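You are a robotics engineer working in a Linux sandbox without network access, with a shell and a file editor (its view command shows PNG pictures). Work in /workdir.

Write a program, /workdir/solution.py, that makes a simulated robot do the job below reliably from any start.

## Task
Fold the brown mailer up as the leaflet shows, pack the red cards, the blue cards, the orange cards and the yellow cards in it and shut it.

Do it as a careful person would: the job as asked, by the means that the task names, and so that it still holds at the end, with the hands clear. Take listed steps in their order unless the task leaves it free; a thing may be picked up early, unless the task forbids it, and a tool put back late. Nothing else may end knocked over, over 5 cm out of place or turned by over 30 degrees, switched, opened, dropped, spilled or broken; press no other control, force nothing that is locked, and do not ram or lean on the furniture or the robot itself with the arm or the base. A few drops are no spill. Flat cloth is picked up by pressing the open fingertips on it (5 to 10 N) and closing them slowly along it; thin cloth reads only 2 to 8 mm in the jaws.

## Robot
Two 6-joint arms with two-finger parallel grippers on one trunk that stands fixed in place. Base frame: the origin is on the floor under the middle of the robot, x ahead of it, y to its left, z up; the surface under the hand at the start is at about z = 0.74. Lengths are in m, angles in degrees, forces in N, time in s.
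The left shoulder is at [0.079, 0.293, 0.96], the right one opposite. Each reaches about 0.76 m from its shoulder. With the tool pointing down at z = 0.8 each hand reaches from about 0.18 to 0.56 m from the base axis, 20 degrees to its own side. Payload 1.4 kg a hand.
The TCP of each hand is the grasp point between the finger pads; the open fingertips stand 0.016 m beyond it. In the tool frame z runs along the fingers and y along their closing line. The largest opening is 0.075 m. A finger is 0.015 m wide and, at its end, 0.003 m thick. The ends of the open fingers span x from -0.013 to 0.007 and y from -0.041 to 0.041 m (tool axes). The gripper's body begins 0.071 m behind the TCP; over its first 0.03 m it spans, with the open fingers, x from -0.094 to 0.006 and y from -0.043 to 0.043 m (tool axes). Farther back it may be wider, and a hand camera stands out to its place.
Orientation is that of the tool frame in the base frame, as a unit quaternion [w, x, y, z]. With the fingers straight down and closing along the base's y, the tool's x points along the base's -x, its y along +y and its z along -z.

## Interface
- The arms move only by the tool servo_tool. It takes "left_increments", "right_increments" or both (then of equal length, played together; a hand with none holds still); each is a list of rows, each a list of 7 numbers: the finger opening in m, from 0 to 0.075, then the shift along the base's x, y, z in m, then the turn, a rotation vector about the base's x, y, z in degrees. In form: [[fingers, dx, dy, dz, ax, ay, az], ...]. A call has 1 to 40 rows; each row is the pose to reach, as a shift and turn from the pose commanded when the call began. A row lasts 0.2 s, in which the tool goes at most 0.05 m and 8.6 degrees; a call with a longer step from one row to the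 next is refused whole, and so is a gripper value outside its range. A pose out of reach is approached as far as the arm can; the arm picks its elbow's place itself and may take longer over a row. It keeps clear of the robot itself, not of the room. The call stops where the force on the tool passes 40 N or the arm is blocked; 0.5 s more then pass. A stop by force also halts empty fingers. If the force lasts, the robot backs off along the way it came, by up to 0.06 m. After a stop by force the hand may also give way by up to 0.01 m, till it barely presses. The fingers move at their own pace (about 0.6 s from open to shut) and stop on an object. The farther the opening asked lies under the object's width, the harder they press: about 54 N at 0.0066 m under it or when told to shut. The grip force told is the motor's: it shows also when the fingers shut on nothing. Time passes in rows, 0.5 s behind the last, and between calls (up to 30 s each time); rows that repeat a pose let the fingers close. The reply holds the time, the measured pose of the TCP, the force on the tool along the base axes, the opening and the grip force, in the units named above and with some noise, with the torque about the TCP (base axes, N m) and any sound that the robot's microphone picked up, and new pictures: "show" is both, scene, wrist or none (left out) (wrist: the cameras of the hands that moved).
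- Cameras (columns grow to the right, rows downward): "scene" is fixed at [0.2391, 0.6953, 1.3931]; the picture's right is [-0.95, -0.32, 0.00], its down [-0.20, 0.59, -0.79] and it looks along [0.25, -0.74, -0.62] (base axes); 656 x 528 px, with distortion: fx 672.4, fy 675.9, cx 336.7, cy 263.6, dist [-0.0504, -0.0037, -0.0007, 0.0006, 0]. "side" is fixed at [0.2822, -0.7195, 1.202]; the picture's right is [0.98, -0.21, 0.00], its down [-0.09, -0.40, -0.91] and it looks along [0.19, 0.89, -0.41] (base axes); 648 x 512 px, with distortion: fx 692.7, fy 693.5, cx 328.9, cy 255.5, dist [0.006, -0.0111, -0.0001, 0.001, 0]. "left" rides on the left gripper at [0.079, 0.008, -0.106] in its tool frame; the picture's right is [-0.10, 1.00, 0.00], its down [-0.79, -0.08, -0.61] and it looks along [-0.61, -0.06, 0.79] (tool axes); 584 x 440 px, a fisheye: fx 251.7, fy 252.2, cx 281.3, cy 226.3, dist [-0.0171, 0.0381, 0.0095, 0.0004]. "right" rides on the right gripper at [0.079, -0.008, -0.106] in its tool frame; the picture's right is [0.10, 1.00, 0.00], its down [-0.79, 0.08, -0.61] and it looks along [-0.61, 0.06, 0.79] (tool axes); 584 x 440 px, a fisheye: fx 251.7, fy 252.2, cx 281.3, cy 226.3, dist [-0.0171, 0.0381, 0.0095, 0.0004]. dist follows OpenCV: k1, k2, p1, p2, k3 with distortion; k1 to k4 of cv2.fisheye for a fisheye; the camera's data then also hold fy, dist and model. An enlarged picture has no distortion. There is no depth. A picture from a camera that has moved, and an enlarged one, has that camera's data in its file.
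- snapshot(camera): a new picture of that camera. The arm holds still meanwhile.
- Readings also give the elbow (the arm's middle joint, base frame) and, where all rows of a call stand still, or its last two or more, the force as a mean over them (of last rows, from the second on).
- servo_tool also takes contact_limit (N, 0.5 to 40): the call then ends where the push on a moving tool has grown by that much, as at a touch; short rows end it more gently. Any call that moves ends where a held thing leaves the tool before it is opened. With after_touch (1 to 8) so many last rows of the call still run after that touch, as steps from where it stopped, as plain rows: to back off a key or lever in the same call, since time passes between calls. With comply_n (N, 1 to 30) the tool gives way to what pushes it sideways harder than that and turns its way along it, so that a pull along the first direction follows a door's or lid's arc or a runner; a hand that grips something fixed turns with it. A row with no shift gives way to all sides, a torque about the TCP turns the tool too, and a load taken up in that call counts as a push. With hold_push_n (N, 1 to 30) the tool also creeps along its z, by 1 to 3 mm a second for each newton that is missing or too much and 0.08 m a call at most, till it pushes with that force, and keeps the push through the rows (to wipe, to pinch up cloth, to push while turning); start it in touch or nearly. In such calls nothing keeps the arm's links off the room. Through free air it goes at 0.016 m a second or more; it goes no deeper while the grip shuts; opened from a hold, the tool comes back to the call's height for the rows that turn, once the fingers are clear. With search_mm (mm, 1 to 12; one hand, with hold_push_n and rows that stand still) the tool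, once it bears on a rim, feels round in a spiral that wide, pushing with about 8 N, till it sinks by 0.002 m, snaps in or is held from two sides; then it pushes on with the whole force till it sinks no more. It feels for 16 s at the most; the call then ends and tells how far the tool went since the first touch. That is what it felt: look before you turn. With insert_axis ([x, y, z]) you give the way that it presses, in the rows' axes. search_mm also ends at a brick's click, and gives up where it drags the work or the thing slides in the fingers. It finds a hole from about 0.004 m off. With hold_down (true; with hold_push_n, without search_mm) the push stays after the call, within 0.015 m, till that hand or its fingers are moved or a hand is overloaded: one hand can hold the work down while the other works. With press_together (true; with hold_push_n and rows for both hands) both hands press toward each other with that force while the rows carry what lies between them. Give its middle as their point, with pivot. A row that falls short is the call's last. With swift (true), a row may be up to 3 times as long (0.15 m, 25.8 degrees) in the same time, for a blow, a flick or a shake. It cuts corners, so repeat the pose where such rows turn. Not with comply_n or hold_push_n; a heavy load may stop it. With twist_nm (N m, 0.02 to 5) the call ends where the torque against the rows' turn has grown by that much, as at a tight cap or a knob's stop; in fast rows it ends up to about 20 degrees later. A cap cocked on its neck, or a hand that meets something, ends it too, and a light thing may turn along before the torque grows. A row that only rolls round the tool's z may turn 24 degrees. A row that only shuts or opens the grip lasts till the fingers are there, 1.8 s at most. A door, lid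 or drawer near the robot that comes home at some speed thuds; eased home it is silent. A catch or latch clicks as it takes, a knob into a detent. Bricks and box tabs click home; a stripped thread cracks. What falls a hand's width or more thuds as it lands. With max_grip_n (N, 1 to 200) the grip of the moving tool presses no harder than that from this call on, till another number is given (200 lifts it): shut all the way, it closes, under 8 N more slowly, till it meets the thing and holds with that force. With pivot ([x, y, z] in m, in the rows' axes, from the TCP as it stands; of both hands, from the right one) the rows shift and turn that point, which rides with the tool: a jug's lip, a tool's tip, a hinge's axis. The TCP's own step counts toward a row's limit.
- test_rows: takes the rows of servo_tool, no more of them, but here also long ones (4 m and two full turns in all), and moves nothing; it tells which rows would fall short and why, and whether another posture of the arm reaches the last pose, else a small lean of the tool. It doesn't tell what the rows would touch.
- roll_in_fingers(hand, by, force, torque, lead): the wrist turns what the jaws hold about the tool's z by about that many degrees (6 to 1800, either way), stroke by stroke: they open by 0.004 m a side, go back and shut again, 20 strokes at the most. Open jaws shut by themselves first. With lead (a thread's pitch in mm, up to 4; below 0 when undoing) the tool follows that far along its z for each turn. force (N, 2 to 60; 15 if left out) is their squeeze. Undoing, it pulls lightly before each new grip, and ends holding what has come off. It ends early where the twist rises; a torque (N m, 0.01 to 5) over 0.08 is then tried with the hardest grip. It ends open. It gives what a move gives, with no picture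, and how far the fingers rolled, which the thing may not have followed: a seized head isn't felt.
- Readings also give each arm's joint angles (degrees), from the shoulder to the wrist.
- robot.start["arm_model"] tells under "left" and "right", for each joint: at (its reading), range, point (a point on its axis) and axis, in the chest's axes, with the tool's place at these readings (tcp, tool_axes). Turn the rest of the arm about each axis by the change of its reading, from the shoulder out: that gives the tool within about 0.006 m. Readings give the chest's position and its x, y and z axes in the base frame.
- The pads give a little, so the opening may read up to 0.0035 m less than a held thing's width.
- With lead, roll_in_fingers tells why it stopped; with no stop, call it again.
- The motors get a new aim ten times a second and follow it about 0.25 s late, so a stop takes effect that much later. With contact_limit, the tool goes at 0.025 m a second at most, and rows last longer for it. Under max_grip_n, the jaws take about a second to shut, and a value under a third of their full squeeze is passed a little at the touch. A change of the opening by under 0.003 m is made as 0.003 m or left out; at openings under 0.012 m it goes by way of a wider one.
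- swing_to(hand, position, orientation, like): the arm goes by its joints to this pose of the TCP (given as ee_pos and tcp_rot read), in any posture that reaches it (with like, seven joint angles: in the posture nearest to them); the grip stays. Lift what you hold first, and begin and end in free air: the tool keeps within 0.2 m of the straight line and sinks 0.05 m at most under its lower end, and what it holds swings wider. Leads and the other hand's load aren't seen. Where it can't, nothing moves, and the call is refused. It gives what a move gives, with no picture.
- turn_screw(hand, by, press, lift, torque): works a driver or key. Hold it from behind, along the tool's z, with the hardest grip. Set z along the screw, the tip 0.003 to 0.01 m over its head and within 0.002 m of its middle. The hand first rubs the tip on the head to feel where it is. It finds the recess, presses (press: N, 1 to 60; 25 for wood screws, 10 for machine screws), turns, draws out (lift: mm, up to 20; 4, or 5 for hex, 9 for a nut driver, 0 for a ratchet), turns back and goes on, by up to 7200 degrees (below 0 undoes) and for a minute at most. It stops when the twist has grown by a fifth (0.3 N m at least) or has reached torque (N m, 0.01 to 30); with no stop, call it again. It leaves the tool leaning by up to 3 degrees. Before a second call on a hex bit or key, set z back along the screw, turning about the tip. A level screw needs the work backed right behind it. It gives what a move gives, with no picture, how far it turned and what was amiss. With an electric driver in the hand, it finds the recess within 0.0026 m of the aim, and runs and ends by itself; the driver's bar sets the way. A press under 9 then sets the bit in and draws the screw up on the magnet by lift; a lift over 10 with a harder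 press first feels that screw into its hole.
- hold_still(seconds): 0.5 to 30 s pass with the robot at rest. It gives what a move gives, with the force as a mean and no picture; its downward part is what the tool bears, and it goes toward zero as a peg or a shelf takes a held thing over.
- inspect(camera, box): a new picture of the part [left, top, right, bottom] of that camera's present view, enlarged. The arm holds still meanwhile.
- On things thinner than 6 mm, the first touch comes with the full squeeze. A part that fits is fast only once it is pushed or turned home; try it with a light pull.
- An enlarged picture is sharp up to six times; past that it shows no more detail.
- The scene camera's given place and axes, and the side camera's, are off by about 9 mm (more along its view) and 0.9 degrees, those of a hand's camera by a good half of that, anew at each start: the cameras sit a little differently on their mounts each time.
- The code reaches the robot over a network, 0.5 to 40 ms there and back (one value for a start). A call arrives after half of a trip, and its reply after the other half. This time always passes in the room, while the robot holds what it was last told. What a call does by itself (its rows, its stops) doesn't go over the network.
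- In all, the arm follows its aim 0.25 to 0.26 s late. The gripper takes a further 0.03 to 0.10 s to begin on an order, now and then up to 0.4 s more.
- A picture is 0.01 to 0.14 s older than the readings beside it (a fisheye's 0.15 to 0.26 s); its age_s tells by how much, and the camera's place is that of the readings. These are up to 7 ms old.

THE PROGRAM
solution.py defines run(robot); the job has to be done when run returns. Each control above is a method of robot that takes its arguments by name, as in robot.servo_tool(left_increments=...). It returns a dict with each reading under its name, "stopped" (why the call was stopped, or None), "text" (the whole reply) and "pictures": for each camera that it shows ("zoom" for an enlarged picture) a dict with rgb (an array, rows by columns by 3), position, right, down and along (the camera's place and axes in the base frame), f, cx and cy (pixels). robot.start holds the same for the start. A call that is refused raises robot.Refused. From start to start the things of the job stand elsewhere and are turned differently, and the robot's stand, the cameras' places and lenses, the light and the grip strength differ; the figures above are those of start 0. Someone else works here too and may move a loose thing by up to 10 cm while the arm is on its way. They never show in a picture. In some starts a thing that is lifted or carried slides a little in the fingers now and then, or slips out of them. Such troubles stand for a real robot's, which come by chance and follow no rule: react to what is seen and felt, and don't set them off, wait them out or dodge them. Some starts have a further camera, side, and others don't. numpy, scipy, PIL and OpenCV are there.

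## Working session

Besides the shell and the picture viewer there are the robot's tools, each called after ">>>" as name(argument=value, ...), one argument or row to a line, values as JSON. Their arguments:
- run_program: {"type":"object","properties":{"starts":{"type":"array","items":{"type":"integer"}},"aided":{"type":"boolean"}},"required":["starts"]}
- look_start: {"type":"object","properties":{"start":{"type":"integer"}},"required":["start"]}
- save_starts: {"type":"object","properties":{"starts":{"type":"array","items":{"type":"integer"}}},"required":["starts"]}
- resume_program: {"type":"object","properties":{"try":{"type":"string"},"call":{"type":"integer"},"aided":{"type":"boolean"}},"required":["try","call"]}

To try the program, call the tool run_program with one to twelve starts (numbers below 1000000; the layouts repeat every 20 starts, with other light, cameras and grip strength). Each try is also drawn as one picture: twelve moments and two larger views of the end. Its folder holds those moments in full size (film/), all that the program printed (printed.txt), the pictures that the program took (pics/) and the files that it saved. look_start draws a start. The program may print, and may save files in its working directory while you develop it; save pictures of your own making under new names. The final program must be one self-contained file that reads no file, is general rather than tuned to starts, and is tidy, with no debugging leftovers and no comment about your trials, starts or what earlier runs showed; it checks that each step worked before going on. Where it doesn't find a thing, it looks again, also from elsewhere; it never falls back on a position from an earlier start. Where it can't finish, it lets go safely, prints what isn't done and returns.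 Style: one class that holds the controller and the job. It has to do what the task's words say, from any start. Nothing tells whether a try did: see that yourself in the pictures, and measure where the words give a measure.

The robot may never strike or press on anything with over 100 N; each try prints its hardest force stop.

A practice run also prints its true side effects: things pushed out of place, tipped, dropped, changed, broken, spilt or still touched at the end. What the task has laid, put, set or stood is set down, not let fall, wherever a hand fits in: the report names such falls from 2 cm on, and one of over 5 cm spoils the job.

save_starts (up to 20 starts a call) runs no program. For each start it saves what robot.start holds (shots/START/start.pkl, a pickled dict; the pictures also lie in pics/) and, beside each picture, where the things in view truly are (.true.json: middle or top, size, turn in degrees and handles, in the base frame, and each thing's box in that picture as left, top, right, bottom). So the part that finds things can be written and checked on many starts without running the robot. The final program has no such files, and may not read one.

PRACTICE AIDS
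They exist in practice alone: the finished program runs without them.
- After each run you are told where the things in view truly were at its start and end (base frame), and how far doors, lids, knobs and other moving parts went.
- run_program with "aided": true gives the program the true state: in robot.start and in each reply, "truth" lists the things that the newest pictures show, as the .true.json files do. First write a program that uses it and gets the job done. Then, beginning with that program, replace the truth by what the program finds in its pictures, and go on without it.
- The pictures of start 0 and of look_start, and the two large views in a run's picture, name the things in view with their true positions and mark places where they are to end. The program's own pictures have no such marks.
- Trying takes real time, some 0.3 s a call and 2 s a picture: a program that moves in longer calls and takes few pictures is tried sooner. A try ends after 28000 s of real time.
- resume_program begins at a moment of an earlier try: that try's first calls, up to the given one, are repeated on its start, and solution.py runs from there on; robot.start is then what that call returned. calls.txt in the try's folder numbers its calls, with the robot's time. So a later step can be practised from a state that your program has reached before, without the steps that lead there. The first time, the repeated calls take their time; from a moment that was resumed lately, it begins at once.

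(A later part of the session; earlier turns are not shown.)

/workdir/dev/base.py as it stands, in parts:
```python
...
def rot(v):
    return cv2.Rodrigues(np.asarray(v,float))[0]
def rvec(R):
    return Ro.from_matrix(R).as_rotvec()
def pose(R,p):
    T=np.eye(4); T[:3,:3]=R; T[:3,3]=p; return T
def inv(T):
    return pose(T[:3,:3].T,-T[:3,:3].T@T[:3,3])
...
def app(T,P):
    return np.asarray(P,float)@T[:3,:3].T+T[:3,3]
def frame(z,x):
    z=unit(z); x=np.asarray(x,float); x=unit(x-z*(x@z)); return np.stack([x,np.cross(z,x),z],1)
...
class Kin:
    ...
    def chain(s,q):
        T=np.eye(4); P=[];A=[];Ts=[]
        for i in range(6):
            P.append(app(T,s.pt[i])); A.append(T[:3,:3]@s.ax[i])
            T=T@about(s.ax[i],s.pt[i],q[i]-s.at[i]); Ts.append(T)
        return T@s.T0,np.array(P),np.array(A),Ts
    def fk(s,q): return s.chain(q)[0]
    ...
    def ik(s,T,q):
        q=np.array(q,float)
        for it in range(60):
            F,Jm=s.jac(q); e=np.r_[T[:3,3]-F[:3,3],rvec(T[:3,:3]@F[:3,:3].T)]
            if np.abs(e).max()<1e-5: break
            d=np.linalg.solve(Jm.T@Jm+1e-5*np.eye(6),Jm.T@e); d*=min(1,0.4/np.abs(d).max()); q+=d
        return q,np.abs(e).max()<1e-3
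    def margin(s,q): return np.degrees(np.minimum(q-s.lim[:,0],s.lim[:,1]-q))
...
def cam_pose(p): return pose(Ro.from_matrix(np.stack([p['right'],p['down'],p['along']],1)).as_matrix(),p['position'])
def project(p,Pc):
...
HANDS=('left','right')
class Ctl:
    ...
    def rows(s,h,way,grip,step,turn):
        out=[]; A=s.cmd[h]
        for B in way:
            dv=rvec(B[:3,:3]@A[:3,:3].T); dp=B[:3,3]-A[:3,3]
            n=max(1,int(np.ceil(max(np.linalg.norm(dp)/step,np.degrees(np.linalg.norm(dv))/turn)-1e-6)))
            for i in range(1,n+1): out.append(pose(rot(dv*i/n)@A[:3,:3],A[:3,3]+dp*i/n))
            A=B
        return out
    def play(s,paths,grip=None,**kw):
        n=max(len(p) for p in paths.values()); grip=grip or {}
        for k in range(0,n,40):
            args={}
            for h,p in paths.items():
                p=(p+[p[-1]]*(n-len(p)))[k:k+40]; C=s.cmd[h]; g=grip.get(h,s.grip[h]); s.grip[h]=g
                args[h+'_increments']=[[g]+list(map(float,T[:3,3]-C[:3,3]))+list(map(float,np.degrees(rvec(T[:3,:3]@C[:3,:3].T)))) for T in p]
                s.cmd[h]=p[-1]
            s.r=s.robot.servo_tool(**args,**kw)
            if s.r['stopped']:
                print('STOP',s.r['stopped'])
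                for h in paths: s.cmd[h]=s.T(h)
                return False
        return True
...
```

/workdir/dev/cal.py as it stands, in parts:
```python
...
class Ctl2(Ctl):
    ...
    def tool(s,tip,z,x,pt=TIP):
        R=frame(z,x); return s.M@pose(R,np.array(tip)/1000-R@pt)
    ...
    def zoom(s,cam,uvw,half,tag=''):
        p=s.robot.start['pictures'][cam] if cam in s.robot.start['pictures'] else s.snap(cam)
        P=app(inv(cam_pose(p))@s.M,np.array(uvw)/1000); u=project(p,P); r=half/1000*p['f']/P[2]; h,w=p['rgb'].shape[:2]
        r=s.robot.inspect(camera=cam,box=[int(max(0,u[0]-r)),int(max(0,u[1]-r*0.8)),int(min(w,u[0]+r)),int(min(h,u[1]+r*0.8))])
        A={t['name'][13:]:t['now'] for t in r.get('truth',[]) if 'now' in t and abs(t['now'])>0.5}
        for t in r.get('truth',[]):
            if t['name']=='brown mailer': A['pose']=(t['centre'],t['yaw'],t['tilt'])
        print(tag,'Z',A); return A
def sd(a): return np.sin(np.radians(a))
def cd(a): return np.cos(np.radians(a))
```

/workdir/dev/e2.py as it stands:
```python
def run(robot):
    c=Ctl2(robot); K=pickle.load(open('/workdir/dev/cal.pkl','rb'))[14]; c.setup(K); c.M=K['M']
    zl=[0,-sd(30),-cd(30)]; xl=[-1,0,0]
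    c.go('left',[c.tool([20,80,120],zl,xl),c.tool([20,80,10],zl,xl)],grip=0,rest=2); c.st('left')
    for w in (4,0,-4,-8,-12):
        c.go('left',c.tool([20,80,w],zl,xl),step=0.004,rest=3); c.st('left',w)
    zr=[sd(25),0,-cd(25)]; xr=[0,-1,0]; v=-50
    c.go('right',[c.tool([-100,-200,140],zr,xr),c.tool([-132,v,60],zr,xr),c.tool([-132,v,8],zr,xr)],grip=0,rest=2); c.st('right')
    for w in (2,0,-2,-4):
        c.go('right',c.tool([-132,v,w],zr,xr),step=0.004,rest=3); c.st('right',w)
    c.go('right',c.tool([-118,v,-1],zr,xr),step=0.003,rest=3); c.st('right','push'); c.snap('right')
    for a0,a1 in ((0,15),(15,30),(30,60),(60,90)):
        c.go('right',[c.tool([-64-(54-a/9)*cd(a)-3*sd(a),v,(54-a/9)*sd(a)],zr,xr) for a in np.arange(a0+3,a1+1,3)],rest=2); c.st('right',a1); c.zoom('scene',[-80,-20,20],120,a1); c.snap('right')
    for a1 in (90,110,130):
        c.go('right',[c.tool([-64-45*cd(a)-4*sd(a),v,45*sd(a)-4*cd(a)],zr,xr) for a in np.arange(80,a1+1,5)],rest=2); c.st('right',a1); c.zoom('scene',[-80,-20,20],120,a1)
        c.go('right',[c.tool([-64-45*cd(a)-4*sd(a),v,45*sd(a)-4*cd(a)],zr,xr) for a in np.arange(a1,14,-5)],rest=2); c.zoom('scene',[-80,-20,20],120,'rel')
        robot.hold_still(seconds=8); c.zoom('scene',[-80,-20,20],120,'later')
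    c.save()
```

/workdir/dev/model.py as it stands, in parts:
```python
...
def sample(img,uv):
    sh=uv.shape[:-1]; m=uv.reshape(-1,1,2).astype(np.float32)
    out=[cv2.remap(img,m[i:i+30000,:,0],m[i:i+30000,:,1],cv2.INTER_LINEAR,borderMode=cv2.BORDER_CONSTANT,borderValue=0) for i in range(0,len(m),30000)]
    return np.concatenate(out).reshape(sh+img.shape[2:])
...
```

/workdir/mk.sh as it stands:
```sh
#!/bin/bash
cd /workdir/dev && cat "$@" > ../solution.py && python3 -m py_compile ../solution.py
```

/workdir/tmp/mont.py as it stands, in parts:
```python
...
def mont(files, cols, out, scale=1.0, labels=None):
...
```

```bash
cd /workdir && cat > dev/a4.py <<'E'
exec(open('/workdir/dev/base.py').read()); exec(open('/workdir/dev/model.py').read())
import sys; sys.path.insert(0,'/workdir/tmp'); from mont import mont
ims=[]
for s in range(20):
    D=pickle.load(open(f'/workdir/shots/{s}/start.pkl','rb')); p=D['pictures']['scene']; C=cam_pose(p)
    S=0.003; xs=np.arange(1.0,0.0,-S); ys=np.arange(0.55,-0.55,-S); X,Y=np.meshgrid(xs,ys,indexing='ij')
    im=sample(p['rgb'],project(p,app(inv(C),np.stack([X,Y,np.full_like(X,0.74)],-1))))[...,::-1].copy()
    for x in np.arange(0.1,1,0.1): cv2.line(im,(0,int((1-x)/S)),(8 if abs(x-0.5)>0.01 else 20,int((1-x)/S)),(255,255,255),1)
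    for x in np.arange(0.1,1,0.1):
        for y in np.arange(-0.5,0.51,0.1): cv2.circle(im,(int((0.55-y)/S),int((1-x)/S)),1 if abs(y)>0.01 else 2,(255,255,0),-1)
    ims.append(im)
mont(ims,5,'/workdir/tmp/m1.png',1,list(range(20)))
E
python3 dev/a4.py
cat > dev/e3.py <<'E'
import re
def run(robot):
    c=Ctl(robot); rng=np.random.default_rng(int(abs(robot.start['left_ee_pos'][1])*1e4)); out=[]
    home={h:pose(frame([0,0,-1],[-1,0,0]),[0.30,sg*0.45,0.97]) for h,sg in zip(HANDS,(1,-1))}
    c.play({h:c.rows(h,[home[h]],None,0.03,7) for h in HANDS},{'left':0,'right':0})
    def inc(h,way):
        C=c.cmd[h]; return [[0]+list(map(float,W[:3,3]-C[:3,3]))+list(map(float,np.degrees(rvec(W[:3,:3]@C[:3,:3].T)))) for W in way]
    def rnd(h,sg,p):
        k=c.kin[h]
        while True:
            tilt=rng.uniform(0,75); az=rng.uniform(0,2*np.pi); yaw=rng.uniform(-180,180)
            R=rot(np.radians(tilt)*np.array([np.cos(az),np.sin(az),0]))@rot([0,0,np.radians(yaw)])@frame([0,0,-1],[-1,0,0])
            q,ok=k.ik(pose(R,p),c.q(h))
            if ok and k.margin(q).min()>8: return R,q
    for i in range(500):
        h,sg=HANDS[i%2],(1,-1)[i%2]; k=c.kin[h]
        p0=np.array([0.42,sg*rng.uniform(-0.05,0.3),rng.uniform(0.76,0.87)]); R,q=rnd(h,sg,p0)
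        q0=c.q(h); way=[k.fk(q0+(q-q0)*t) for t in np.linspace(0.2,1,5)]; qs=[q]*5
        for d in np.arange(0.01,0.35,0.01):
            T=pose(R,p0-[d,0,0]); q,ok=k.ik(T,q)
            if not ok or k.margin(q).min()<1: break
            way.append(T); qs.append(q)
        try: t=robot.test_rows(**{h+'_increments':inc(h,way)})
        except robot.Refused as e: print(e); continue
        out.append(dict(kind='body',h=h,way=way,qs=qs,text=t['text']))
    for i in range(700):
        W={};Q={}; mid=np.array([rng.uniform(0.33,0.45),rng.uniform(-0.05,0.05),0.80]); dz=np.array([rng.uniform(-0.08,0.08),0,rng.uniform(-0.04,0.04)])
        for h,sg in zip(HANDS,(1,-1)):
            k=c.kin[h]; p0=mid+sg*(dz+[0,0.17,0])
            while True:
                R,q=rnd(h,sg,p0)
                if sg*R[1,2]<0.3: break
            q0=c.q(h); way=[k.fk(q0+(q-q0)*t) for t in np.linspace(0.2,1,5)]; qs=[q]*5
            for d in np.arange(0.006,0.21,0.006):
                T=pose(R,p0-[0,sg*d,0]); q,ok=k.ik(T,q)
                if not ok or k.margin(q).min()<1: break
                way.append(T); qs.append(q)
            W[h]=way;Q[h]=qs
        n=min(len(w) for w in W.values())
        try: t=robot.test_rows(**{h+'_increments':inc(h,W[h][:n]) for h in HANDS})
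        except robot.Refused as e: print(e); continue
        out.append(dict(kind='arms',way={h:W[h][:n] for h in HANDS},qs={h:Q[h][:n] for h in HANDS},text=t['text']))
    pickle.dump(dict(out=out,start={k:v for k,v in robot.start.items() if k!='pictures'}),open('col.pkl','wb'))
E
./mk.sh base.py e3.py
```

```text
(no output)
```

View /workdir/tmp/m1.png

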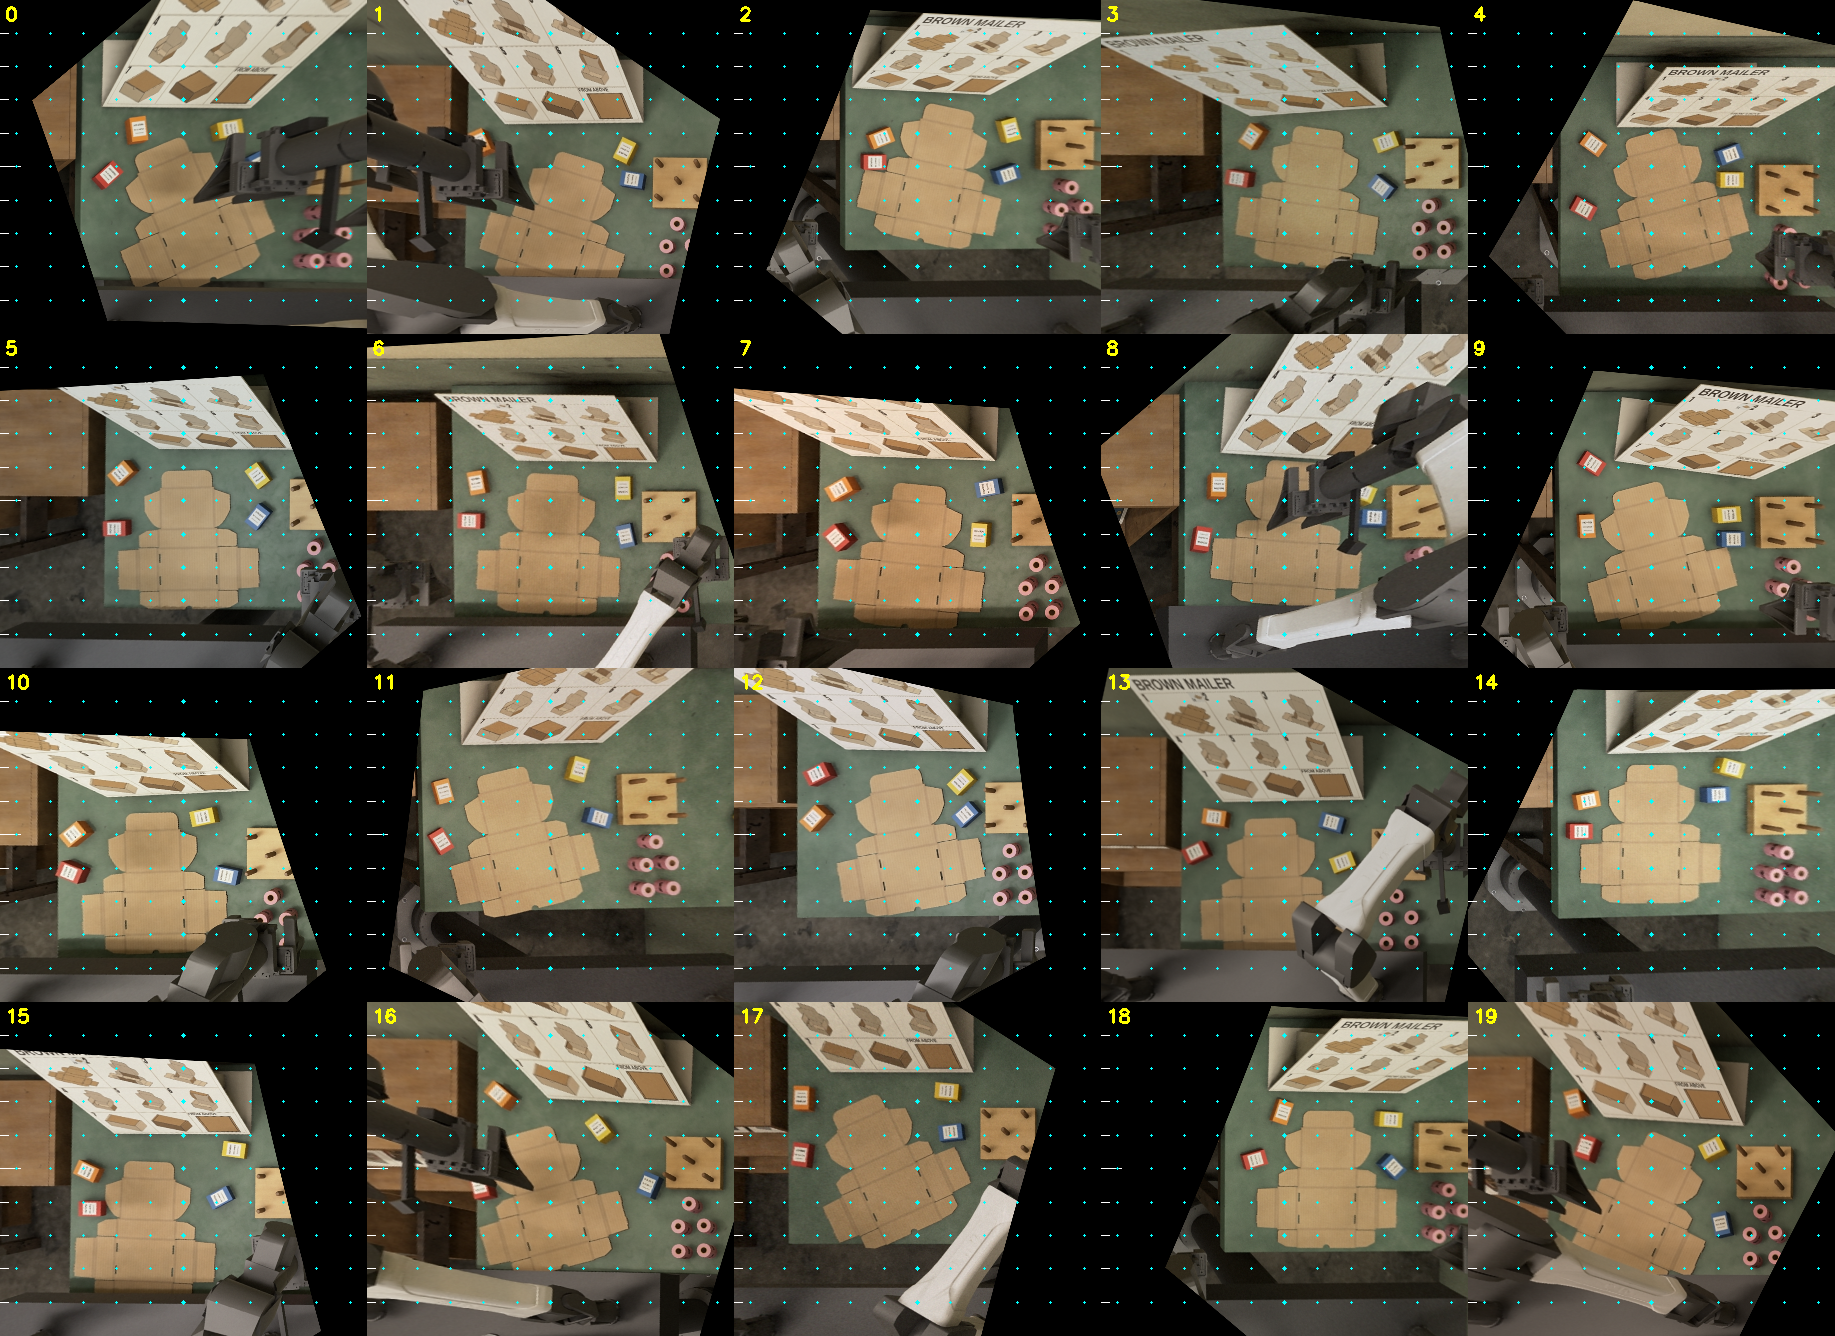

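>>> run_program(
  starts=[14],
)

```text
start 14: the program ran to its end; ended at 86 s after 1201 calls; force stops 0; side effects: none; picture: runs/006_start14/film.png
truly, at the start (base frame, m): brown mailer middle [0.387, -0.012, 0.741], turned -91.0 degrees; red cards middle [0.493, 0.213, 0.749], turned 0.0 degrees; brown mailer inside top [0.391, -0.012, 0.743], turned -91.0 degrees; blue cards middle [0.595, -0.2, 0.749], turned 2.0 degrees; orange cards middle [0.585, 0.191, 0.749], turned 10.0 degrees; yellow cards middle [0.673, -0.243, 0.749], turned -17.0 degrees; pink ticket roll middle [0.288, -0.433, 0.755], turned -65.0 degrees; pink ticket roll middle [0.36, -0.432, 0.755], turned -15.0 degrees; pink ticket roll middle [0.422, -0.388, 0.755], turned 10.0 degrees; pink ticket roll middle [0.284, -0.36, 0.755], turned -90.0 degrees; pink ticket roll middle [0.356, -0.358, 0.755], turned -40.0 degrees; peg stand middle [0.547, -0.39, 0.767], turned -90.0 degrees; brown mailer right inner wall middle [0.384, -0.198, 0.741], turned to 0.0 degrees (shut 90.0, open 0.0); brown mailer left inner wall middle [0.391, 0.175, 0.741], turned to 0.0 degrees (shut 90.0, open 0.0); brown mailer right wall top middle [0.385, -0.167, 0.741], turned to 0.0 degrees (shut 90.0, open 0.0); brown mailer left wall top middle [0.39, 0.143, 0.741], turned to 0.0 degrees (shut 90.0, open 0.0)
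truly, at the end (base frame, m): brown mailer middle [0.387, -0.012, 0.741], turned -91.0 degrees; red cards middle [0.493, 0.213, 0.749], turned 0.0 degrees; brown mailer inside top [0.391, -0.012, 0.743], turned -91.0 degrees; blue cards middle [0.595, -0.2, 0.749], turned 2.0 degrees; orange cards middle [0.585, 0.191, 0.749], turned 10.0 degrees; yellow cards middle [0.673, -0.243, 0.749], turned -17.0 degrees; pink ticket roll middle [0.288, -0.433, 0.755], turned -65.0 degrees; pink ticket roll middle [0.36, -0.432, 0.755], turned -15.0 degrees; pink ticket roll middle [0.284, -0.36, 0.755], turned -90.0 degrees; pink ticket roll middle [0.356, -0.358, 0.755], turned -40.0 degrees; pink ticket roll middle [0.422, -0.388, 0.755], turned 10.0 degrees; peg stand middle [0.547, -0.39, 0.767], turned -90.0 degrees; brown mailer right inner wall middle [0.384, -0.198, 0.741], turned to 0.0 degrees (shut 90.0, open 0.0); brown mailer left inner wall middle [0.391, 0.175, 0.741], turned to 0.0 degrees (shut 90.0, open 0.0); brown mailer right wall top middle [0.385, -0.167, 0.741], turned to 0.0 degrees (shut 90.0, open 0.0); brown mailer left wall top middle [0.39, 0.143, 0.741], turned to 0.0 degrees (shut 90.0, open 0.0)
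truly, parts that move: brown mailer right inner wall turns from 90 (shut) to 0 (open) degrees: 0 at the start, 0 to 0 on the way, 0 at the end; brown mailer left inner wall turns from 90 (shut) to 0 (open) degrees: 0 at the start, 0 to 0 on the way, 0 at the end; brown mailer right wall top turns from 90 (shut) to 0 (open) degrees: 0 at the start, 0 to 0 on the way, 0 at the end; brown mailer left wall top turns from 90 (shut) to 0 (open) degrees: 0 at the start, 0 to 0 on the way, 0 at the end
```

```bash
cd /workdir && cat > dev/a5.py <<'E'
exec(open('/workdir/dev/base.py').read())
import re,collections
D=pickle.load(open('/workdir/runs/006_start14/col.pkl','rb')); K={h:Kin(D['start'],h) for h in HANDS}
cnt=collections.Counter(); B=[];A=[]
for e in D['out']:
    m=re.search(r'\(row (\d+): ([^;]*);',e['text']); why=m.group(2) if m else e['text'][:60]
    cnt[e['kind'],why]+=1
    if not m: 
        if e['kind']=='body': B.append((e['h'],e['qs'][-1],None))
        else: A.append(({h:e['qs'][h][-1] for h in HANDS},None))
        continue
    i=int(m.group(1))-1
    if i<6: continue
    if e['kind']=='body' and "robot's body" in why: B.append((e['h'],e['qs'][i-1],e['qs'][i]))
    if e['kind']=='arms' and 'other arm' in why: A.append(({h:e['qs'][h][i-1] for h in HANDS},{h:e['qs'][h][i] for h in HANDS}))
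for k,v in cnt.most_common(): print(k,v)
for e in D['out'][500:504]: print(e['text'][:600])
pickle.dump((K['left'].__dict__,K['right'].__dict__,B,A),open('/workdir/tmp/col2.pkl','wb'))
k=K['left']; T,P,Ax,Ts=k.chain(k.at); print(app(inv(T),P)*1000)
for h,q0,q1 in [b for b in B if b[2] is not None][:25]:
    T,P,Ax,Ts=K[h].chain(q1); print(h[0],'tcp',T[:3,3].round(3),'cam',app(T,[0.079,0,-0.106]).round(3),'j4',P[3].round(3),'j5',P[4].round(3),'j6',P[5].round(3))
E
python3 dev/a5.py
```

```text
('arms', 'every row is in reach') 523
('body', "the arm would meet the robot's body") 432
('arms', 'the arm would meet the other arm') 164
('body', 'every row is in reach') 68
('arms', "the arm would meet the robot's body") 13
left hand would fall short: row 18 (row 18: the arm would meet the other arm; short by 0.004 m and 0.0 degrees; another posture of the arm reaches the last pose)
every row is in reach
every row is in reach
every row is in reach
[[ 203.6387 -158.001    90.9292]
 [ 186.6395 -146.9109   50.1591]
 [ 168.6757 -132.7633 -212.8904]
 [ -43.673     0.616  -240.296 ]
 [ -77.5259   21.0064 -166.2467]
 [ -44.0403   -0.0406 -130.9962]]
l tcp [0.17  0.099 0.769] cam [0.086 0.092 0.87 ] j4 [0.197 0.127 1.01 ] j5 [0.227 0.091 0.94 ] j6 [0.204 0.119 0.901]
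r tcp [ 0.19  -0.23   0.786] cam [ 0.107 -0.241  0.889] j4 [ 0.223 -0.254  1.026] j5 [ 0.266 -0.242  0.955] j6 [ 0.229 -0.248  0.917]
l tcp [0.2   0.061 0.815] cam [0.108 0.087 0.906] j4 [ 0.18  -0.025  1.04 ] j5 [ 0.189 -0.051  0.961] j6 [ 0.188 -0.005  0.935]
r tcp [ 0.26  -0.129  0.762] cam [ 0.173 -0.15   0.86 ] j4 [ 0.268 -0.213  0.986] j5 [ 0.321 -0.191  0.924] j6 [ 0.289 -0.192  0.882]
l tcp [0.21  0.057 0.779] cam [0.21  0.128 0.89 ] j4 [ 0.194 -0.     1.015] j5 [ 0.209 -0.034  0.939] j6 [0.196 0.004 0.906]
r tcp [ 0.18  -0.048  0.809] cam [ 0.259 -0.122  0.885] j4 [ 0.212 -0.03   1.052] j5 [0.229 0.001 0.975] j6 [ 0.198 -0.03   0.945]
l tcp [0.31  0.174 0.835] cam [0.186 0.218 0.844] j4 [0.189 0.295 0.989] j5 [0.271 0.292 0.973] j6 [0.267 0.27  0.925]
r tcp [ 0.17  -0.022  0.823] cam [0.101 0.003 0.933] j4 [ 0.207 -0.067  1.059] j5 [ 0.231 -0.028  0.989] j6 [ 0.21  -0.058  0.951]
l tcp [0.19  0.137 0.806] cam [0.2   0.208 0.917] j4 [0.196 0.076 1.042] j5 [0.213 0.048 0.965] j6 [0.191 0.084 0.933]
r tcp [ 0.2   -0.261  0.791] cam [ 0.199 -0.368  0.869] j4 [ 0.159 -0.274  1.034] j5 [ 0.211 -0.26   0.969] j6 [ 0.178 -0.259  0.928]
l tcp [ 0.27  -0.049  0.85 ] cam [0.289 0.048 0.939] j4 [0.14  0.067 1.015] j5 [ 0.166 -0.008  0.987] j6 [0.173 0.    0.935]
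r tcp [0.17  0.036 0.835] cam [ 0.157 -0.091  0.871] j4 [ 0.15  -0.071  1.053] j5 [ 0.178 -0.001  1.017] j6 [ 0.168 -0.009  0.966]
l tcp [0.16  0.152 0.826] cam [0.189 0.088 0.938] j4 [0.252 0.204 1.04 ] j5 [0.265 0.198 0.958] j6 [0.218 0.21  0.938]
r tcp [ 0.17  -0.126  0.782] cam [ 0.165 -0.258  0.777] j4 [ 0.251 -0.237  0.961] j5 [ 0.281 -0.227  0.884] j6 [ 0.233 -0.21   0.872]
l tcp [ 0.21  -0.049  0.77 ] cam [0.29  0.038 0.829] j4 [ 0.235 -0.019  1.011] j5 [ 0.259 -0.062  0.943] j6 [ 0.228 -0.038  0.906]
r tcp [ 0.22  -0.183  0.84 ] cam [ 0.285 -0.219  0.95 ] j4 [ 0.28  -0.35   0.967] j5 [ 0.27  -0.348  0.884] j6 [ 0.23  -0.313  0.887]
l tcp [0.21  0.145 0.805] cam [0.169 0.217 0.909] j4 [0.164 0.096 1.037] j5 [0.185 0.056 0.966] j6 [0.177 0.093 0.929]
r tcp [ 0.16  -0.113  0.766] cam [ 0.096 -0.077  0.876] j4 [ 0.226 -0.101  1.001] j5 [ 0.244 -0.08   0.922] j6 [ 0.215 -0.113  0.893]
l tcp [0.2   0.152 0.818] cam [0.131 0.238 0.891] j4 [0.129 0.153 1.048] j5 [0.155 0.098 0.99 ] j6 [0.154 0.127 0.946]
r tcp [ 0.27  -0.007  0.772] cam [ 0.312 -0.077  0.876] j4 [ 0.186 -0.044  0.997] j5 [0.213 0.011 0.939] j6 [ 0.205 -0.014  0.893]
l tcp [0.21  0.287 0.788] cam [0.184 0.412 0.821] j4 [0.167 0.349 1.016] j5 [0.202 0.366 0.941] j6 [0.175 0.328 0.915]
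r tcp [ 0.16  -0.256  0.864] cam [ 0.094 -0.207  0.967] j4 [ 0.173 -0.294  1.104] j5 [ 0.218 -0.292  1.034] j6 [ 0.182 -0.292  0.996]
r tcp [ 0.27  -0.077  0.766] cam [ 0.173 -0.055  0.854] j4 [ 0.258 -0.116  1.008] j5 [ 0.298 -0.079  0.945] j6 [ 0.279 -0.102  0.902]
l tcp [ 0.18  -0.012  0.814] cam [0.177 0.089 0.899] j4 [ 0.174 -0.001  1.058] j5 [ 0.193 -0.053  0.994] j6 [ 0.18  -0.025  0.951]
l tcp [0.16  0.012 0.87 ] cam [0.061 0.097 0.891] j4 [0.108 0.15  1.065] j5 [0.133 0.074 1.041] j6 [0.139 0.079 0.989]
```

```bash
cd /workdir && cat > dev/a6.py <<'E'
exec(open('/workdir/dev/base.py').read())
from scipy.optimize import least_squares
kl,kr,B,A=pickle.load(open('/workdir/tmp/col2.pkl','rb')); K={}
for h,d in zip(HANDS,(kl,kr)): K[h]=Kin.__new__(Kin); K[h].__dict__=d
def frames(k,q):
    T,P,Ax,_=k.chain(q)
    if k is K['right']: Ax=Ax*np.array([1,1,1,1,-1,-1])[:,None]
    F5=pose(frame(-Ax[5],-Ax[4]),P[5]); F4=pose(frame(np.cross(Ax[4],Ax[3]),Ax[4]),P[3]); F3=pose(frame(P[3]-P[2],Ax[3]),P[3])
    return np.array([T,F5,F4,F3])
for h in HANDS:
    k=K[h]; T,P,Ax,_=k.chain(k.at); F=frames(k,k.at); print(h,[app(inv(f),P[3:]).round(3).tolist() for f in F[1:3]], app(inv(F[1]),T[:3,3]))
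S=[(0,.085,0,-.115,.016),(0,.04,0,-.125,.008),(0,-.044,0,-.105,.03),(0,-.044,0,-.135,.03),(0,-.005,.04,-.085,.012),(0,-.005,-.04,-.085,.012),(0,-.08,.035,-.088,.012),(0,-.08,-.035,-.088,.012),(0,-.088,0,-.068,.012),(0,-.002,.02,-.06,.01),(0,-.002,-.02,-.06,.01),(0,-.003,0,.008,.008),(0,-.01,0,-.02,.015),(0,-.03,0,-.05,.025),(0,-.085,0,-.11,.015),
 (1,0,0,-.03,.032),(1,.01,0,-.045,.03),(2,.04,0,.07,.032),(2,.075,0,.07,.032),(2,.04,0,.03,.03),(2,0,0,0,.04),(3,0,0,-.06,.035),(3,0,0,-.12,.035),(3,0,0,-.18,.035)]
S=np.array(S); L=S[:,0].astype(int); x0=np.r_[S[:,1:].ravel(),0.14,0.83,0.89,0.015]
FB=np.array([frames(K[h],(q0+q1)/2) for h,q0,q1 in B if q1 is not None]); FBf=np.array([frames(K[h],q0) for h,q0,q1 in B if q1 is None])
FA=np.array([[frames(K[h],(a[h]+b[h])/2) for h in HANDS] for a,b in A if b is not None]); FAf=np.array([[frames(K[h],a[h]) for h in HANDS] for a,b in A if b is None])
def cen(F,s): return np.einsum('...nij,nj->...ni',F[...,L,:3,:3],s[:,:3])+F[...,L,:3,3]
def db(F,x):
    s=x[:-4].reshape(-1,4); c=cen(F,s); dx=c[...,0]-x[-4]; dz=np.maximum(x[-3]-c[...,2],c[...,2]-x[-2])
    return (np.hypot(np.maximum(dx,0),np.maximum(dz,0))+np.minimum(np.maximum(dx,dz),0)-s[:,3]).min(-1)-x[-1]
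def da(F,x):
    s=x[:-4].reshape(-1,4); c=cen(F,s); d=np.linalg.norm(c[:,0,:,None]-c[:,1,None],axis=-1)-s[:,3,None]-s[:,3]
    return d.min((1,2))-x[-1]
def res(x): return np.r_[db(FB,x),da(FA,x),np.minimum(db(FBf,x),0),np.minimum(da(FAf,x),0),(x-x0)*0.2]/0.004
r=least_squares(res,x0,loss='soft_l1',x_scale=0.01,max_nfev=40); x=r.x
print(np.c_[L,x[:-4].reshape(-1,4)*1000].round(0)); print(x[-4:]); 
for n,v in (('body',db(FB,x)),('arms',da(FA,x)),('freeb',db(FBf,x)),('freea',da(FAf,x))): print(n,len(v),np.percentile(v*1000,[0,2,10,50,90,98,100]).round(1))
pickle.dump((L,x),open('/workdir/dev/colmodel.pkl','wb'))
E
python3 dev/a6.py
```

```text
left [[[-0.0, 0.001, -0.109], [-0.04, 0.0, -0.035], [0.0, 0.0, 0.0]], [[0.0, 0.0, 0.0], [0.04, 0.0, -0.074], [-0.0, 0.0, -0.109]]] [0.0373 0.0234 0.131 ]
right [[[0.0, -0.001, -0.109], [-0.04, 0.0, -0.035], [0.0, 0.0, 0.0]], [[0.0, 0.0, 0.0], [0.04, 0.0, -0.074], [0.0, -0.0, -0.109]]] [ 0.0353 -0.0262  0.1311]Traceback (most recent call last):
  File "/workdir/dev/a6.py", line 25, in <module>
    r=least_squares(res,x0,loss='soft_l1',x_scale=0.01,max_nfev=40); x=r.x
    return func(*args, **kwargs)
    vector_fun = VectorFunction(
        fun_wrapped,
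    ...<6 lines>...
        workers=workers
    )
    self._update_fun()
    ~~~~~~~~~~~~~~~~^^
    self.f = self.fun_wrapped(xp_copy(self.x))
             ~~~~~~~~~~~~~~~~^^^^^^^^^^^^^^^^^
    return np.atleast_1d(self.fun(x))
                         ~~~~~~~~^^^
    return self.f(x, *self.args, **self.kwargs)
           ~~~~~~^^^^^^^^^^^^^^^^^^^^^^^^^^^^^^
  File "/workdir/dev/a6.py", line 24, in res
    def res(x): return np.r_[db(FB,x),da(FA,x),np.minimum(db(FBf,x),0),np.minimum(da(FAf,x),0),(x-x0)*0.2]/0.004
                             ~~^^^^^^
  File "/workdir/dev/a6.py", line 19, in db
    s=x[:-4].reshape(-1,4); c=cen(F,s); dx=c[...,0]-x[-4]; dz=np.maximum(x[-3]-c[...,2],c[...,2]-x[-2])
                              ~~~^^^^^
  File "/workdir/dev/a6.py", line 17, in cen
    def cen(F,s): return np.einsum('...nij,nj->...ni',F[...,L,:3,:3],s[:,:3])+F[...,L,:3,3]
                         ~~~~~~~~~~~~~~~~~~~~~~~~~~~~~~~~~~~~~~~~~~~~~~~~~~~~^~~~~~~~~~~~~~
ValueError: operands could not be broadcast together with shapes (432,24,3) (24,432,3) 
```

```bash
cd /workdir && python3 - <<'E'
s=open('dev/a6.py').read()
s=s.replace("def cen(F,s): return np.einsum('...nij,nj->...ni',F[...,L,:3,:3],s[:,:3])+F[...,L,:3,3]","def cen(F,s):\n    G=np.take(F,L,axis=-3); return np.einsum('...nij,nj->...ni',G[...,:3,:3],s[:,:3])+G[...,:3,3]")
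s=s.replace("(1,.01,0,-.045,.03),(2,.04,0,.07,.032),(2,.075,0,.07,.032),(2,.04,0,.03,.03)","(1,-.01,0,-.045,.03),(2,.04,0,-.07,.032),(2,.075,0,-.07,.032),(2,.04,0,-.03,.03)")
open('dev/a6.py','w').write(s)
E
time python3 dev/a6.py
```

```text
left [[[-0.0, 0.001, -0.109], [-0.04, 0.0, -0.035], [0.0, 0.0, 0.0]], [[0.0, 0.0, 0.0], [0.04, 0.0, -0.074], [-0.0, 0.0, -0.109]]] [0.0373 0.0234 0.131 ]
right [[[0.0, -0.001, -0.109], [-0.04, 0.0, -0.035], [0.0, 0.0, 0.0]], [[0.0, 0.0, 0.0], [0.04, 0.0, -0.074], [0.0, -0.0, -0.109]]] [ 0.0353 -0.0262  0.1311]
[[   0.   82.    1. -124.   29.]
 [   0.   18.  -15. -130.   23.]
 [   0.  -32.  -19. -108.   25.]
 [   0.  -45.   -7. -130.   26.]
 [   0.   -8.   35.  -89.   23.]
 [   0.    7.  -43.  -77.   11.]
 [   0.  -82.   30.  -84.   28.]
 [   0.  -75.  -32.  -75.   27.]
 [   0. -100.    2.  -50.   20.]
 [   0.   13.   21.  -48.   15.]
 [   0.    5.  -20.  -45.   18.]
 [   0.    1.    0.    4.   18.]
 [   0.    1.   -2.  -25.   26.]
 [   0.  -43.   -4.  -36.   28.]
 [   0.  -96.   -4. -140.   26.]
 [   1.   -1.   -5.  -29.   20.]
 [   1.    9.    4.  -54.   29.]
 [   2.   28.  -14.  -72.   26.]
 [   2.  109.    6.  -90.   40.]
 [   2.   68.    8.  -11.   31.]
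 [   2.   -4.  -11.   18.   32.]
 [   3.   31.    3.  -71.   17.]
 [   3.   -1.  -23.  -82.   25.]
 [   3.   17.  -43. -139.   31.]]
[ 0.1841  0.7898  0.8866 -0.037 ]
body 432 [-15.7  -8.6  -5.5  -0.3   7.9  34.7  48.1]
arms 164 [-26.4 -16.8  -4.9   2.7  12.3  25.8  70.1]
freeb 68 [ -1.4   0.1   7.5  35.8  90.5 120.4 126.1]
freea 523 [-20.9  -8.4  -1.8  13.5 125.2 214.4 284.8]
real	1m1.266s
user	0m58.016s
sys	0m6.896s
```

```bash
cd /workdir && python3 - <<'E'
s=open('dev/a6.py').read()
s=s.replace("S=[(0,.085,0,-.115,.016),(0,.04,0,-.125,.008),","S=[")
s=s.replace("0.14,0.83,0.89,0.015]","0.14,0.80,0.875,0.01]").replace("(x-x0)*0.2","(x-x0)*0.6").replace("loss='soft_l1'","loss='cauchy'")
s=s.replace("r=least_squares(res,x0","for n,v in (('body',db(FB,x0)),('arms',da(FA,x0))): print(n,len(v),np.percentile(v*1000,[0,2,10,50,90,98,100]).round(1))\nr=least_squares(res,x0")
s=s.replace("print(np.c_[L,x[:-4].reshape(-1,4)*1000].round(0))","print(np.c_[L,x[:-4].reshape(-1,4)*1000].round(0).astype(int).tolist())")
open('dev/a6.py','w').write(s)
E
time python3 dev/a6.py | tail -9
```

```text
right [[[0.0, -0.001, -0.109], [-0.04, 0.0, -0.035], [0.0, 0.0, 0.0]], [[0.0, 0.0, 0.0], [0.04, 0.0, -0.074], [0.0, -0.0, -0.109]]] [ 0.0353 -0.0262  0.1311]
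body 432 [-22.9 -14.3  -6.    6.6  53.7  96.7 110.1]
arms 164 [-42.3 -30.9 -18.7  -7.8   8.9  40.3  68.3]
[[0, -44, -1, -105, 8], [0, -43, -10, -123, 18], [0, -2, 41, -93, 17], [0, 0, -34, -92, 22], [0, -81, 35, -86, 23], [0, -81, -40, -77, 18], [0, -100, -10, -63, 19], [0, 6, 20, -52, 17], [0, 7, -20, -34, 14], [0, 5, -1, 21, 13], [0, -1, 0, -1, 18], [0, -36, 5, -35, 28], [0, -103, -4, -108, 11], [1, 24, 0, -30, 23], [1, 5, 6, -64, 24], [2, 40, -1, -69, 7], [2, 116, -2, -87, 36], [2, 56, 39, -35, 22], [2, 48, -9, 20, 30], [3, -4, -9, -58, 22], [3, -8, -1, -116, 19], [3, 3, -44, -185, 23]]
[ 0.1746  0.7962  0.8852 -0.027 ]
body 432 [-14.5  -9.1  -4.7   0.6  47.3  87.9 100.5]
arms 164 [-36.9 -24.8  -7.5   3.3  24.7  52.9  62.2]
freeb 68 [ -5.    0.7   7.3  43.5 101.5 117.3 124.8]
freea 523 [-30.2  -7.1  -0.4  20.4 150.  240.4 312.2]
real	0m46.207s
user	0m45.041s
sys	0m5.034s
```

```bash
cd /workdir && cat > dev/a7.py <<'E'
exec(open('/workdir/dev/base.py').read())
import sys; sys.path.insert(0,'/workdir/tmp'); from mont import mont
X1,Z0,Z1,Y=map(float,sys.argv[1:5]); ims=[]
for s,cam in ((14,'scene'),(13,'scene'),(3,'scene'),(0,'side'),(11,'scene'),(1,'side')):
    p=pickle.load(open(f'/workdir/shots/{s}/start.pkl','rb'))['pictures'][cam]; im=p['rgb'][...,::-1].copy(); im=np.uint8(255*(im/255.)**0.6); Ci=inv(cam_pose(p))
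    for a,b in (((X1,-Y,Z0),(X1,Y,Z0)),((X1,-Y,Z1),(X1,Y,Z1)),((X1,Y,Z0),(X1,Y,Z1)),((X1,-Y,Z0),(X1,-Y,Z1)),((X1,Y,Z1),(-X1,Y,Z1)),((X1,-Y,Z1),(-X1,-Y,Z1))):
        P=app(Ci,np.linspace(a,b,40))
        for u in project(p,P[P[:,2]>0.1]): cv2.circle(im,tuple(np.int32(u)),1,(0,0,255),-1)
    ims.append(im)
mont(ims,3,'/workdir/tmp/m1.png',0.75)
E
python3 dev/a7.py 0.13 0.80 0.85 0.42
```

```text
(no output)
```

View /workdir/tmp/m1.png

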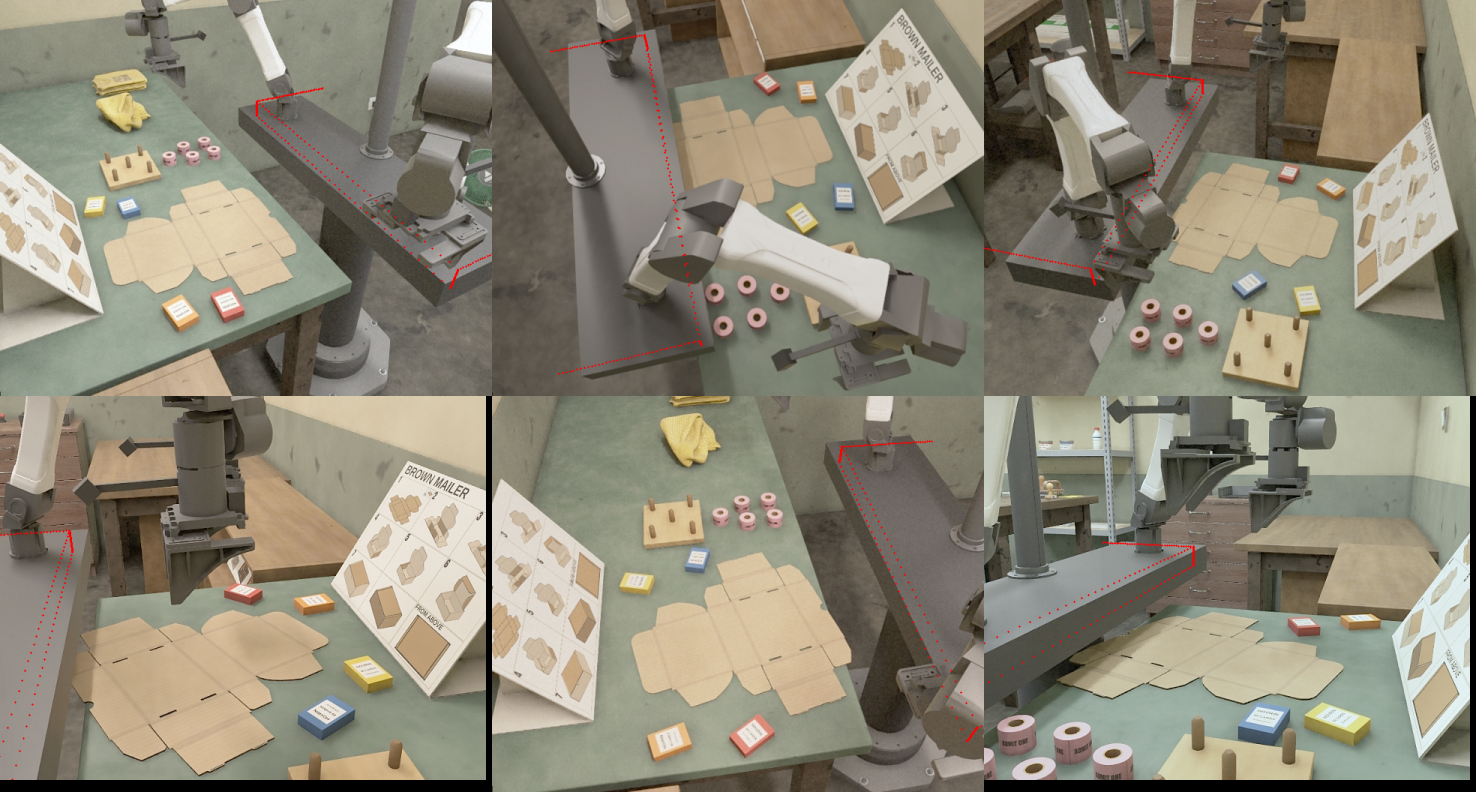

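```bash
cd /workdir && python3 - <<'E'
s=open('dev/a6.py').read()
s=s.replace("S=[","S=[(0,.088,0,-.118,.018),(0,.04,0,-.125,.008),",1)
s=s.replace("0.14,0.80,0.875,0.01]","0.155,0.79,0.85,0.008]").replace("(x-x0)*0.6","(x-x0)*np.r_[np.full(len(x)-4,0.5),3,3,3,3]").replace("loss='cauchy'","loss='soft_l1'")
s+="""
v=db(FB,x); Bb=[b for b in B if b[2] is not None]
for i in np.argsort(-v)[:8]: print(Bb[i][0],np.degrees(Bb[i][2]).round(0),v[i].round(3),FB[i][0][:3,3])
"""
open('dev/a6.py','w').write(s)
E
time python3 dev/a6.py | tail -16
```

```text
body 432 [-20.8 -14.7  -9.2  -1.2   9.5  36.4  64.1]
arms 164 [-42.7 -37.1 -25.6 -10.5   0.9   5.6  37.4]
[[0, 95, 0, -122, 20], [0, 8, 2, -172, -1], [0, -38, 0, -101, 9], [0, -50, 46, -167, 16], [0, -28, 48, -81, 13], [0, 4, -40, -81, 12], [0, -95, 42, -75, 13], [0, -84, -41, -99, 15], [0, -123, -8, -48, 12], [0, 13, 41, -64, 10], [0, -2, -28, -41, 15], [0, 0, 0, 5, 16], [0, 29, 6, -14, 6], [0, -62, -11, -24, 19], [0, -68, 4, -106, 12], [1, 22, -13, -58, 15], [1, -30, -11, -59, 18], [2, 55, -3, -100, 20], [2, 151, -5, -70, 26], [2, -42, 10, 34, 19], [2, 52, 4, 37, 15], [3, 0, 0, -60, -26], [3, -3, 10, -111, 19], [3, 22, -7, -180, 23]]
[ 0.16    0.7918  0.8637 -0.0113]
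body 432 [-17.4 -11.5  -6.6  -0.1   9.   29.6  53.2]
arms 164 [-15.2 -12.3  -4.9   3.2  12.7  18.3  59.8]
freeb 68 [  2.7   3.6   6.6  36.9  88.4 120.4 130.1]
freea 523 [-19.2  -7.1  -2.4  10.1  96.4 187.8 257.2]
left [ 28. -13. 146.  35.  95.   4.] 0.053 [0.235  0.2239 0.8498]
right [ 31.  -2. 149.  30. 121.   3.] 0.041 [ 0.245  -0.2889  0.8319]
left [ -6.   1. 145.  38.  51.  -4.] 0.04 [0.225  0.2149 0.8509]
left [-36.  -2. 147.  42.  55.  13.] 0.038 [0.235  0.2948 0.8606]
left [ 28.  -1. 149.  32. 113.   9.] 0.036 [0.225  0.2796 0.8169]
left [ 21.   0. 147.  32.  89.   3.] 0.034 [0.215  0.2379 0.8099]
right [-11.   2. 144.  43.  63.  -2.] 0.033 [ 0.215  -0.2531  0.8416]
left [ 14.  -5. 146.  39.  90.  17.] 0.03 [0.215  0.2496 0.8302]
real	0m50.534s
user	0m47.741s
sys	0m6.226s
```

```bash
cd /workdir && python3 - <<'E'
s=open('dev/base.py').read()
s=s.replace("""            if s.r['stopped']:
                print('STOP',s.r['stopped'])""","""            odd=[l for l in s.r['text'].split('\\n') if not l.startswith(('t:','left_','right_','chest','left joints allow','right joints allow'))]
            if odd: print('NOTE',odd)
            if s.r['stopped'] or any('short' in l for l in odd):""")
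open('dev/base.py','w').write(s)
s=open('dev/e2.py').read()
s=s.replace("zr=[sd(25),0,-cd(25)]; xr=[0,-1,0]","zr=[sd(8),0,-cd(8)]; xr=[0,1,0]").replace("[20,80,","[40,85,")
s=s.replace("c.tool([-100,-200,140],zr,xr)","c.tool([-60,-200,160],[0,0,-1],[-1,0.3,0]),c.tool([-100,-100,140],zr,xr)")
s=s.replace("c.zoom('scene',[-80,-20,20],120","c.zoom('side',[-80,-20,20],120")
s=s.replace("for w in (4,0,-4,-8,-12):","for w in (2,-14):").replace("for w in (2,0,-2,-4):","for w in (2,-1,-4):")
open('dev/e2.py','w').write(s)
E
./mk.sh base.py cal.py e2.py
```

```text
(no output)
```

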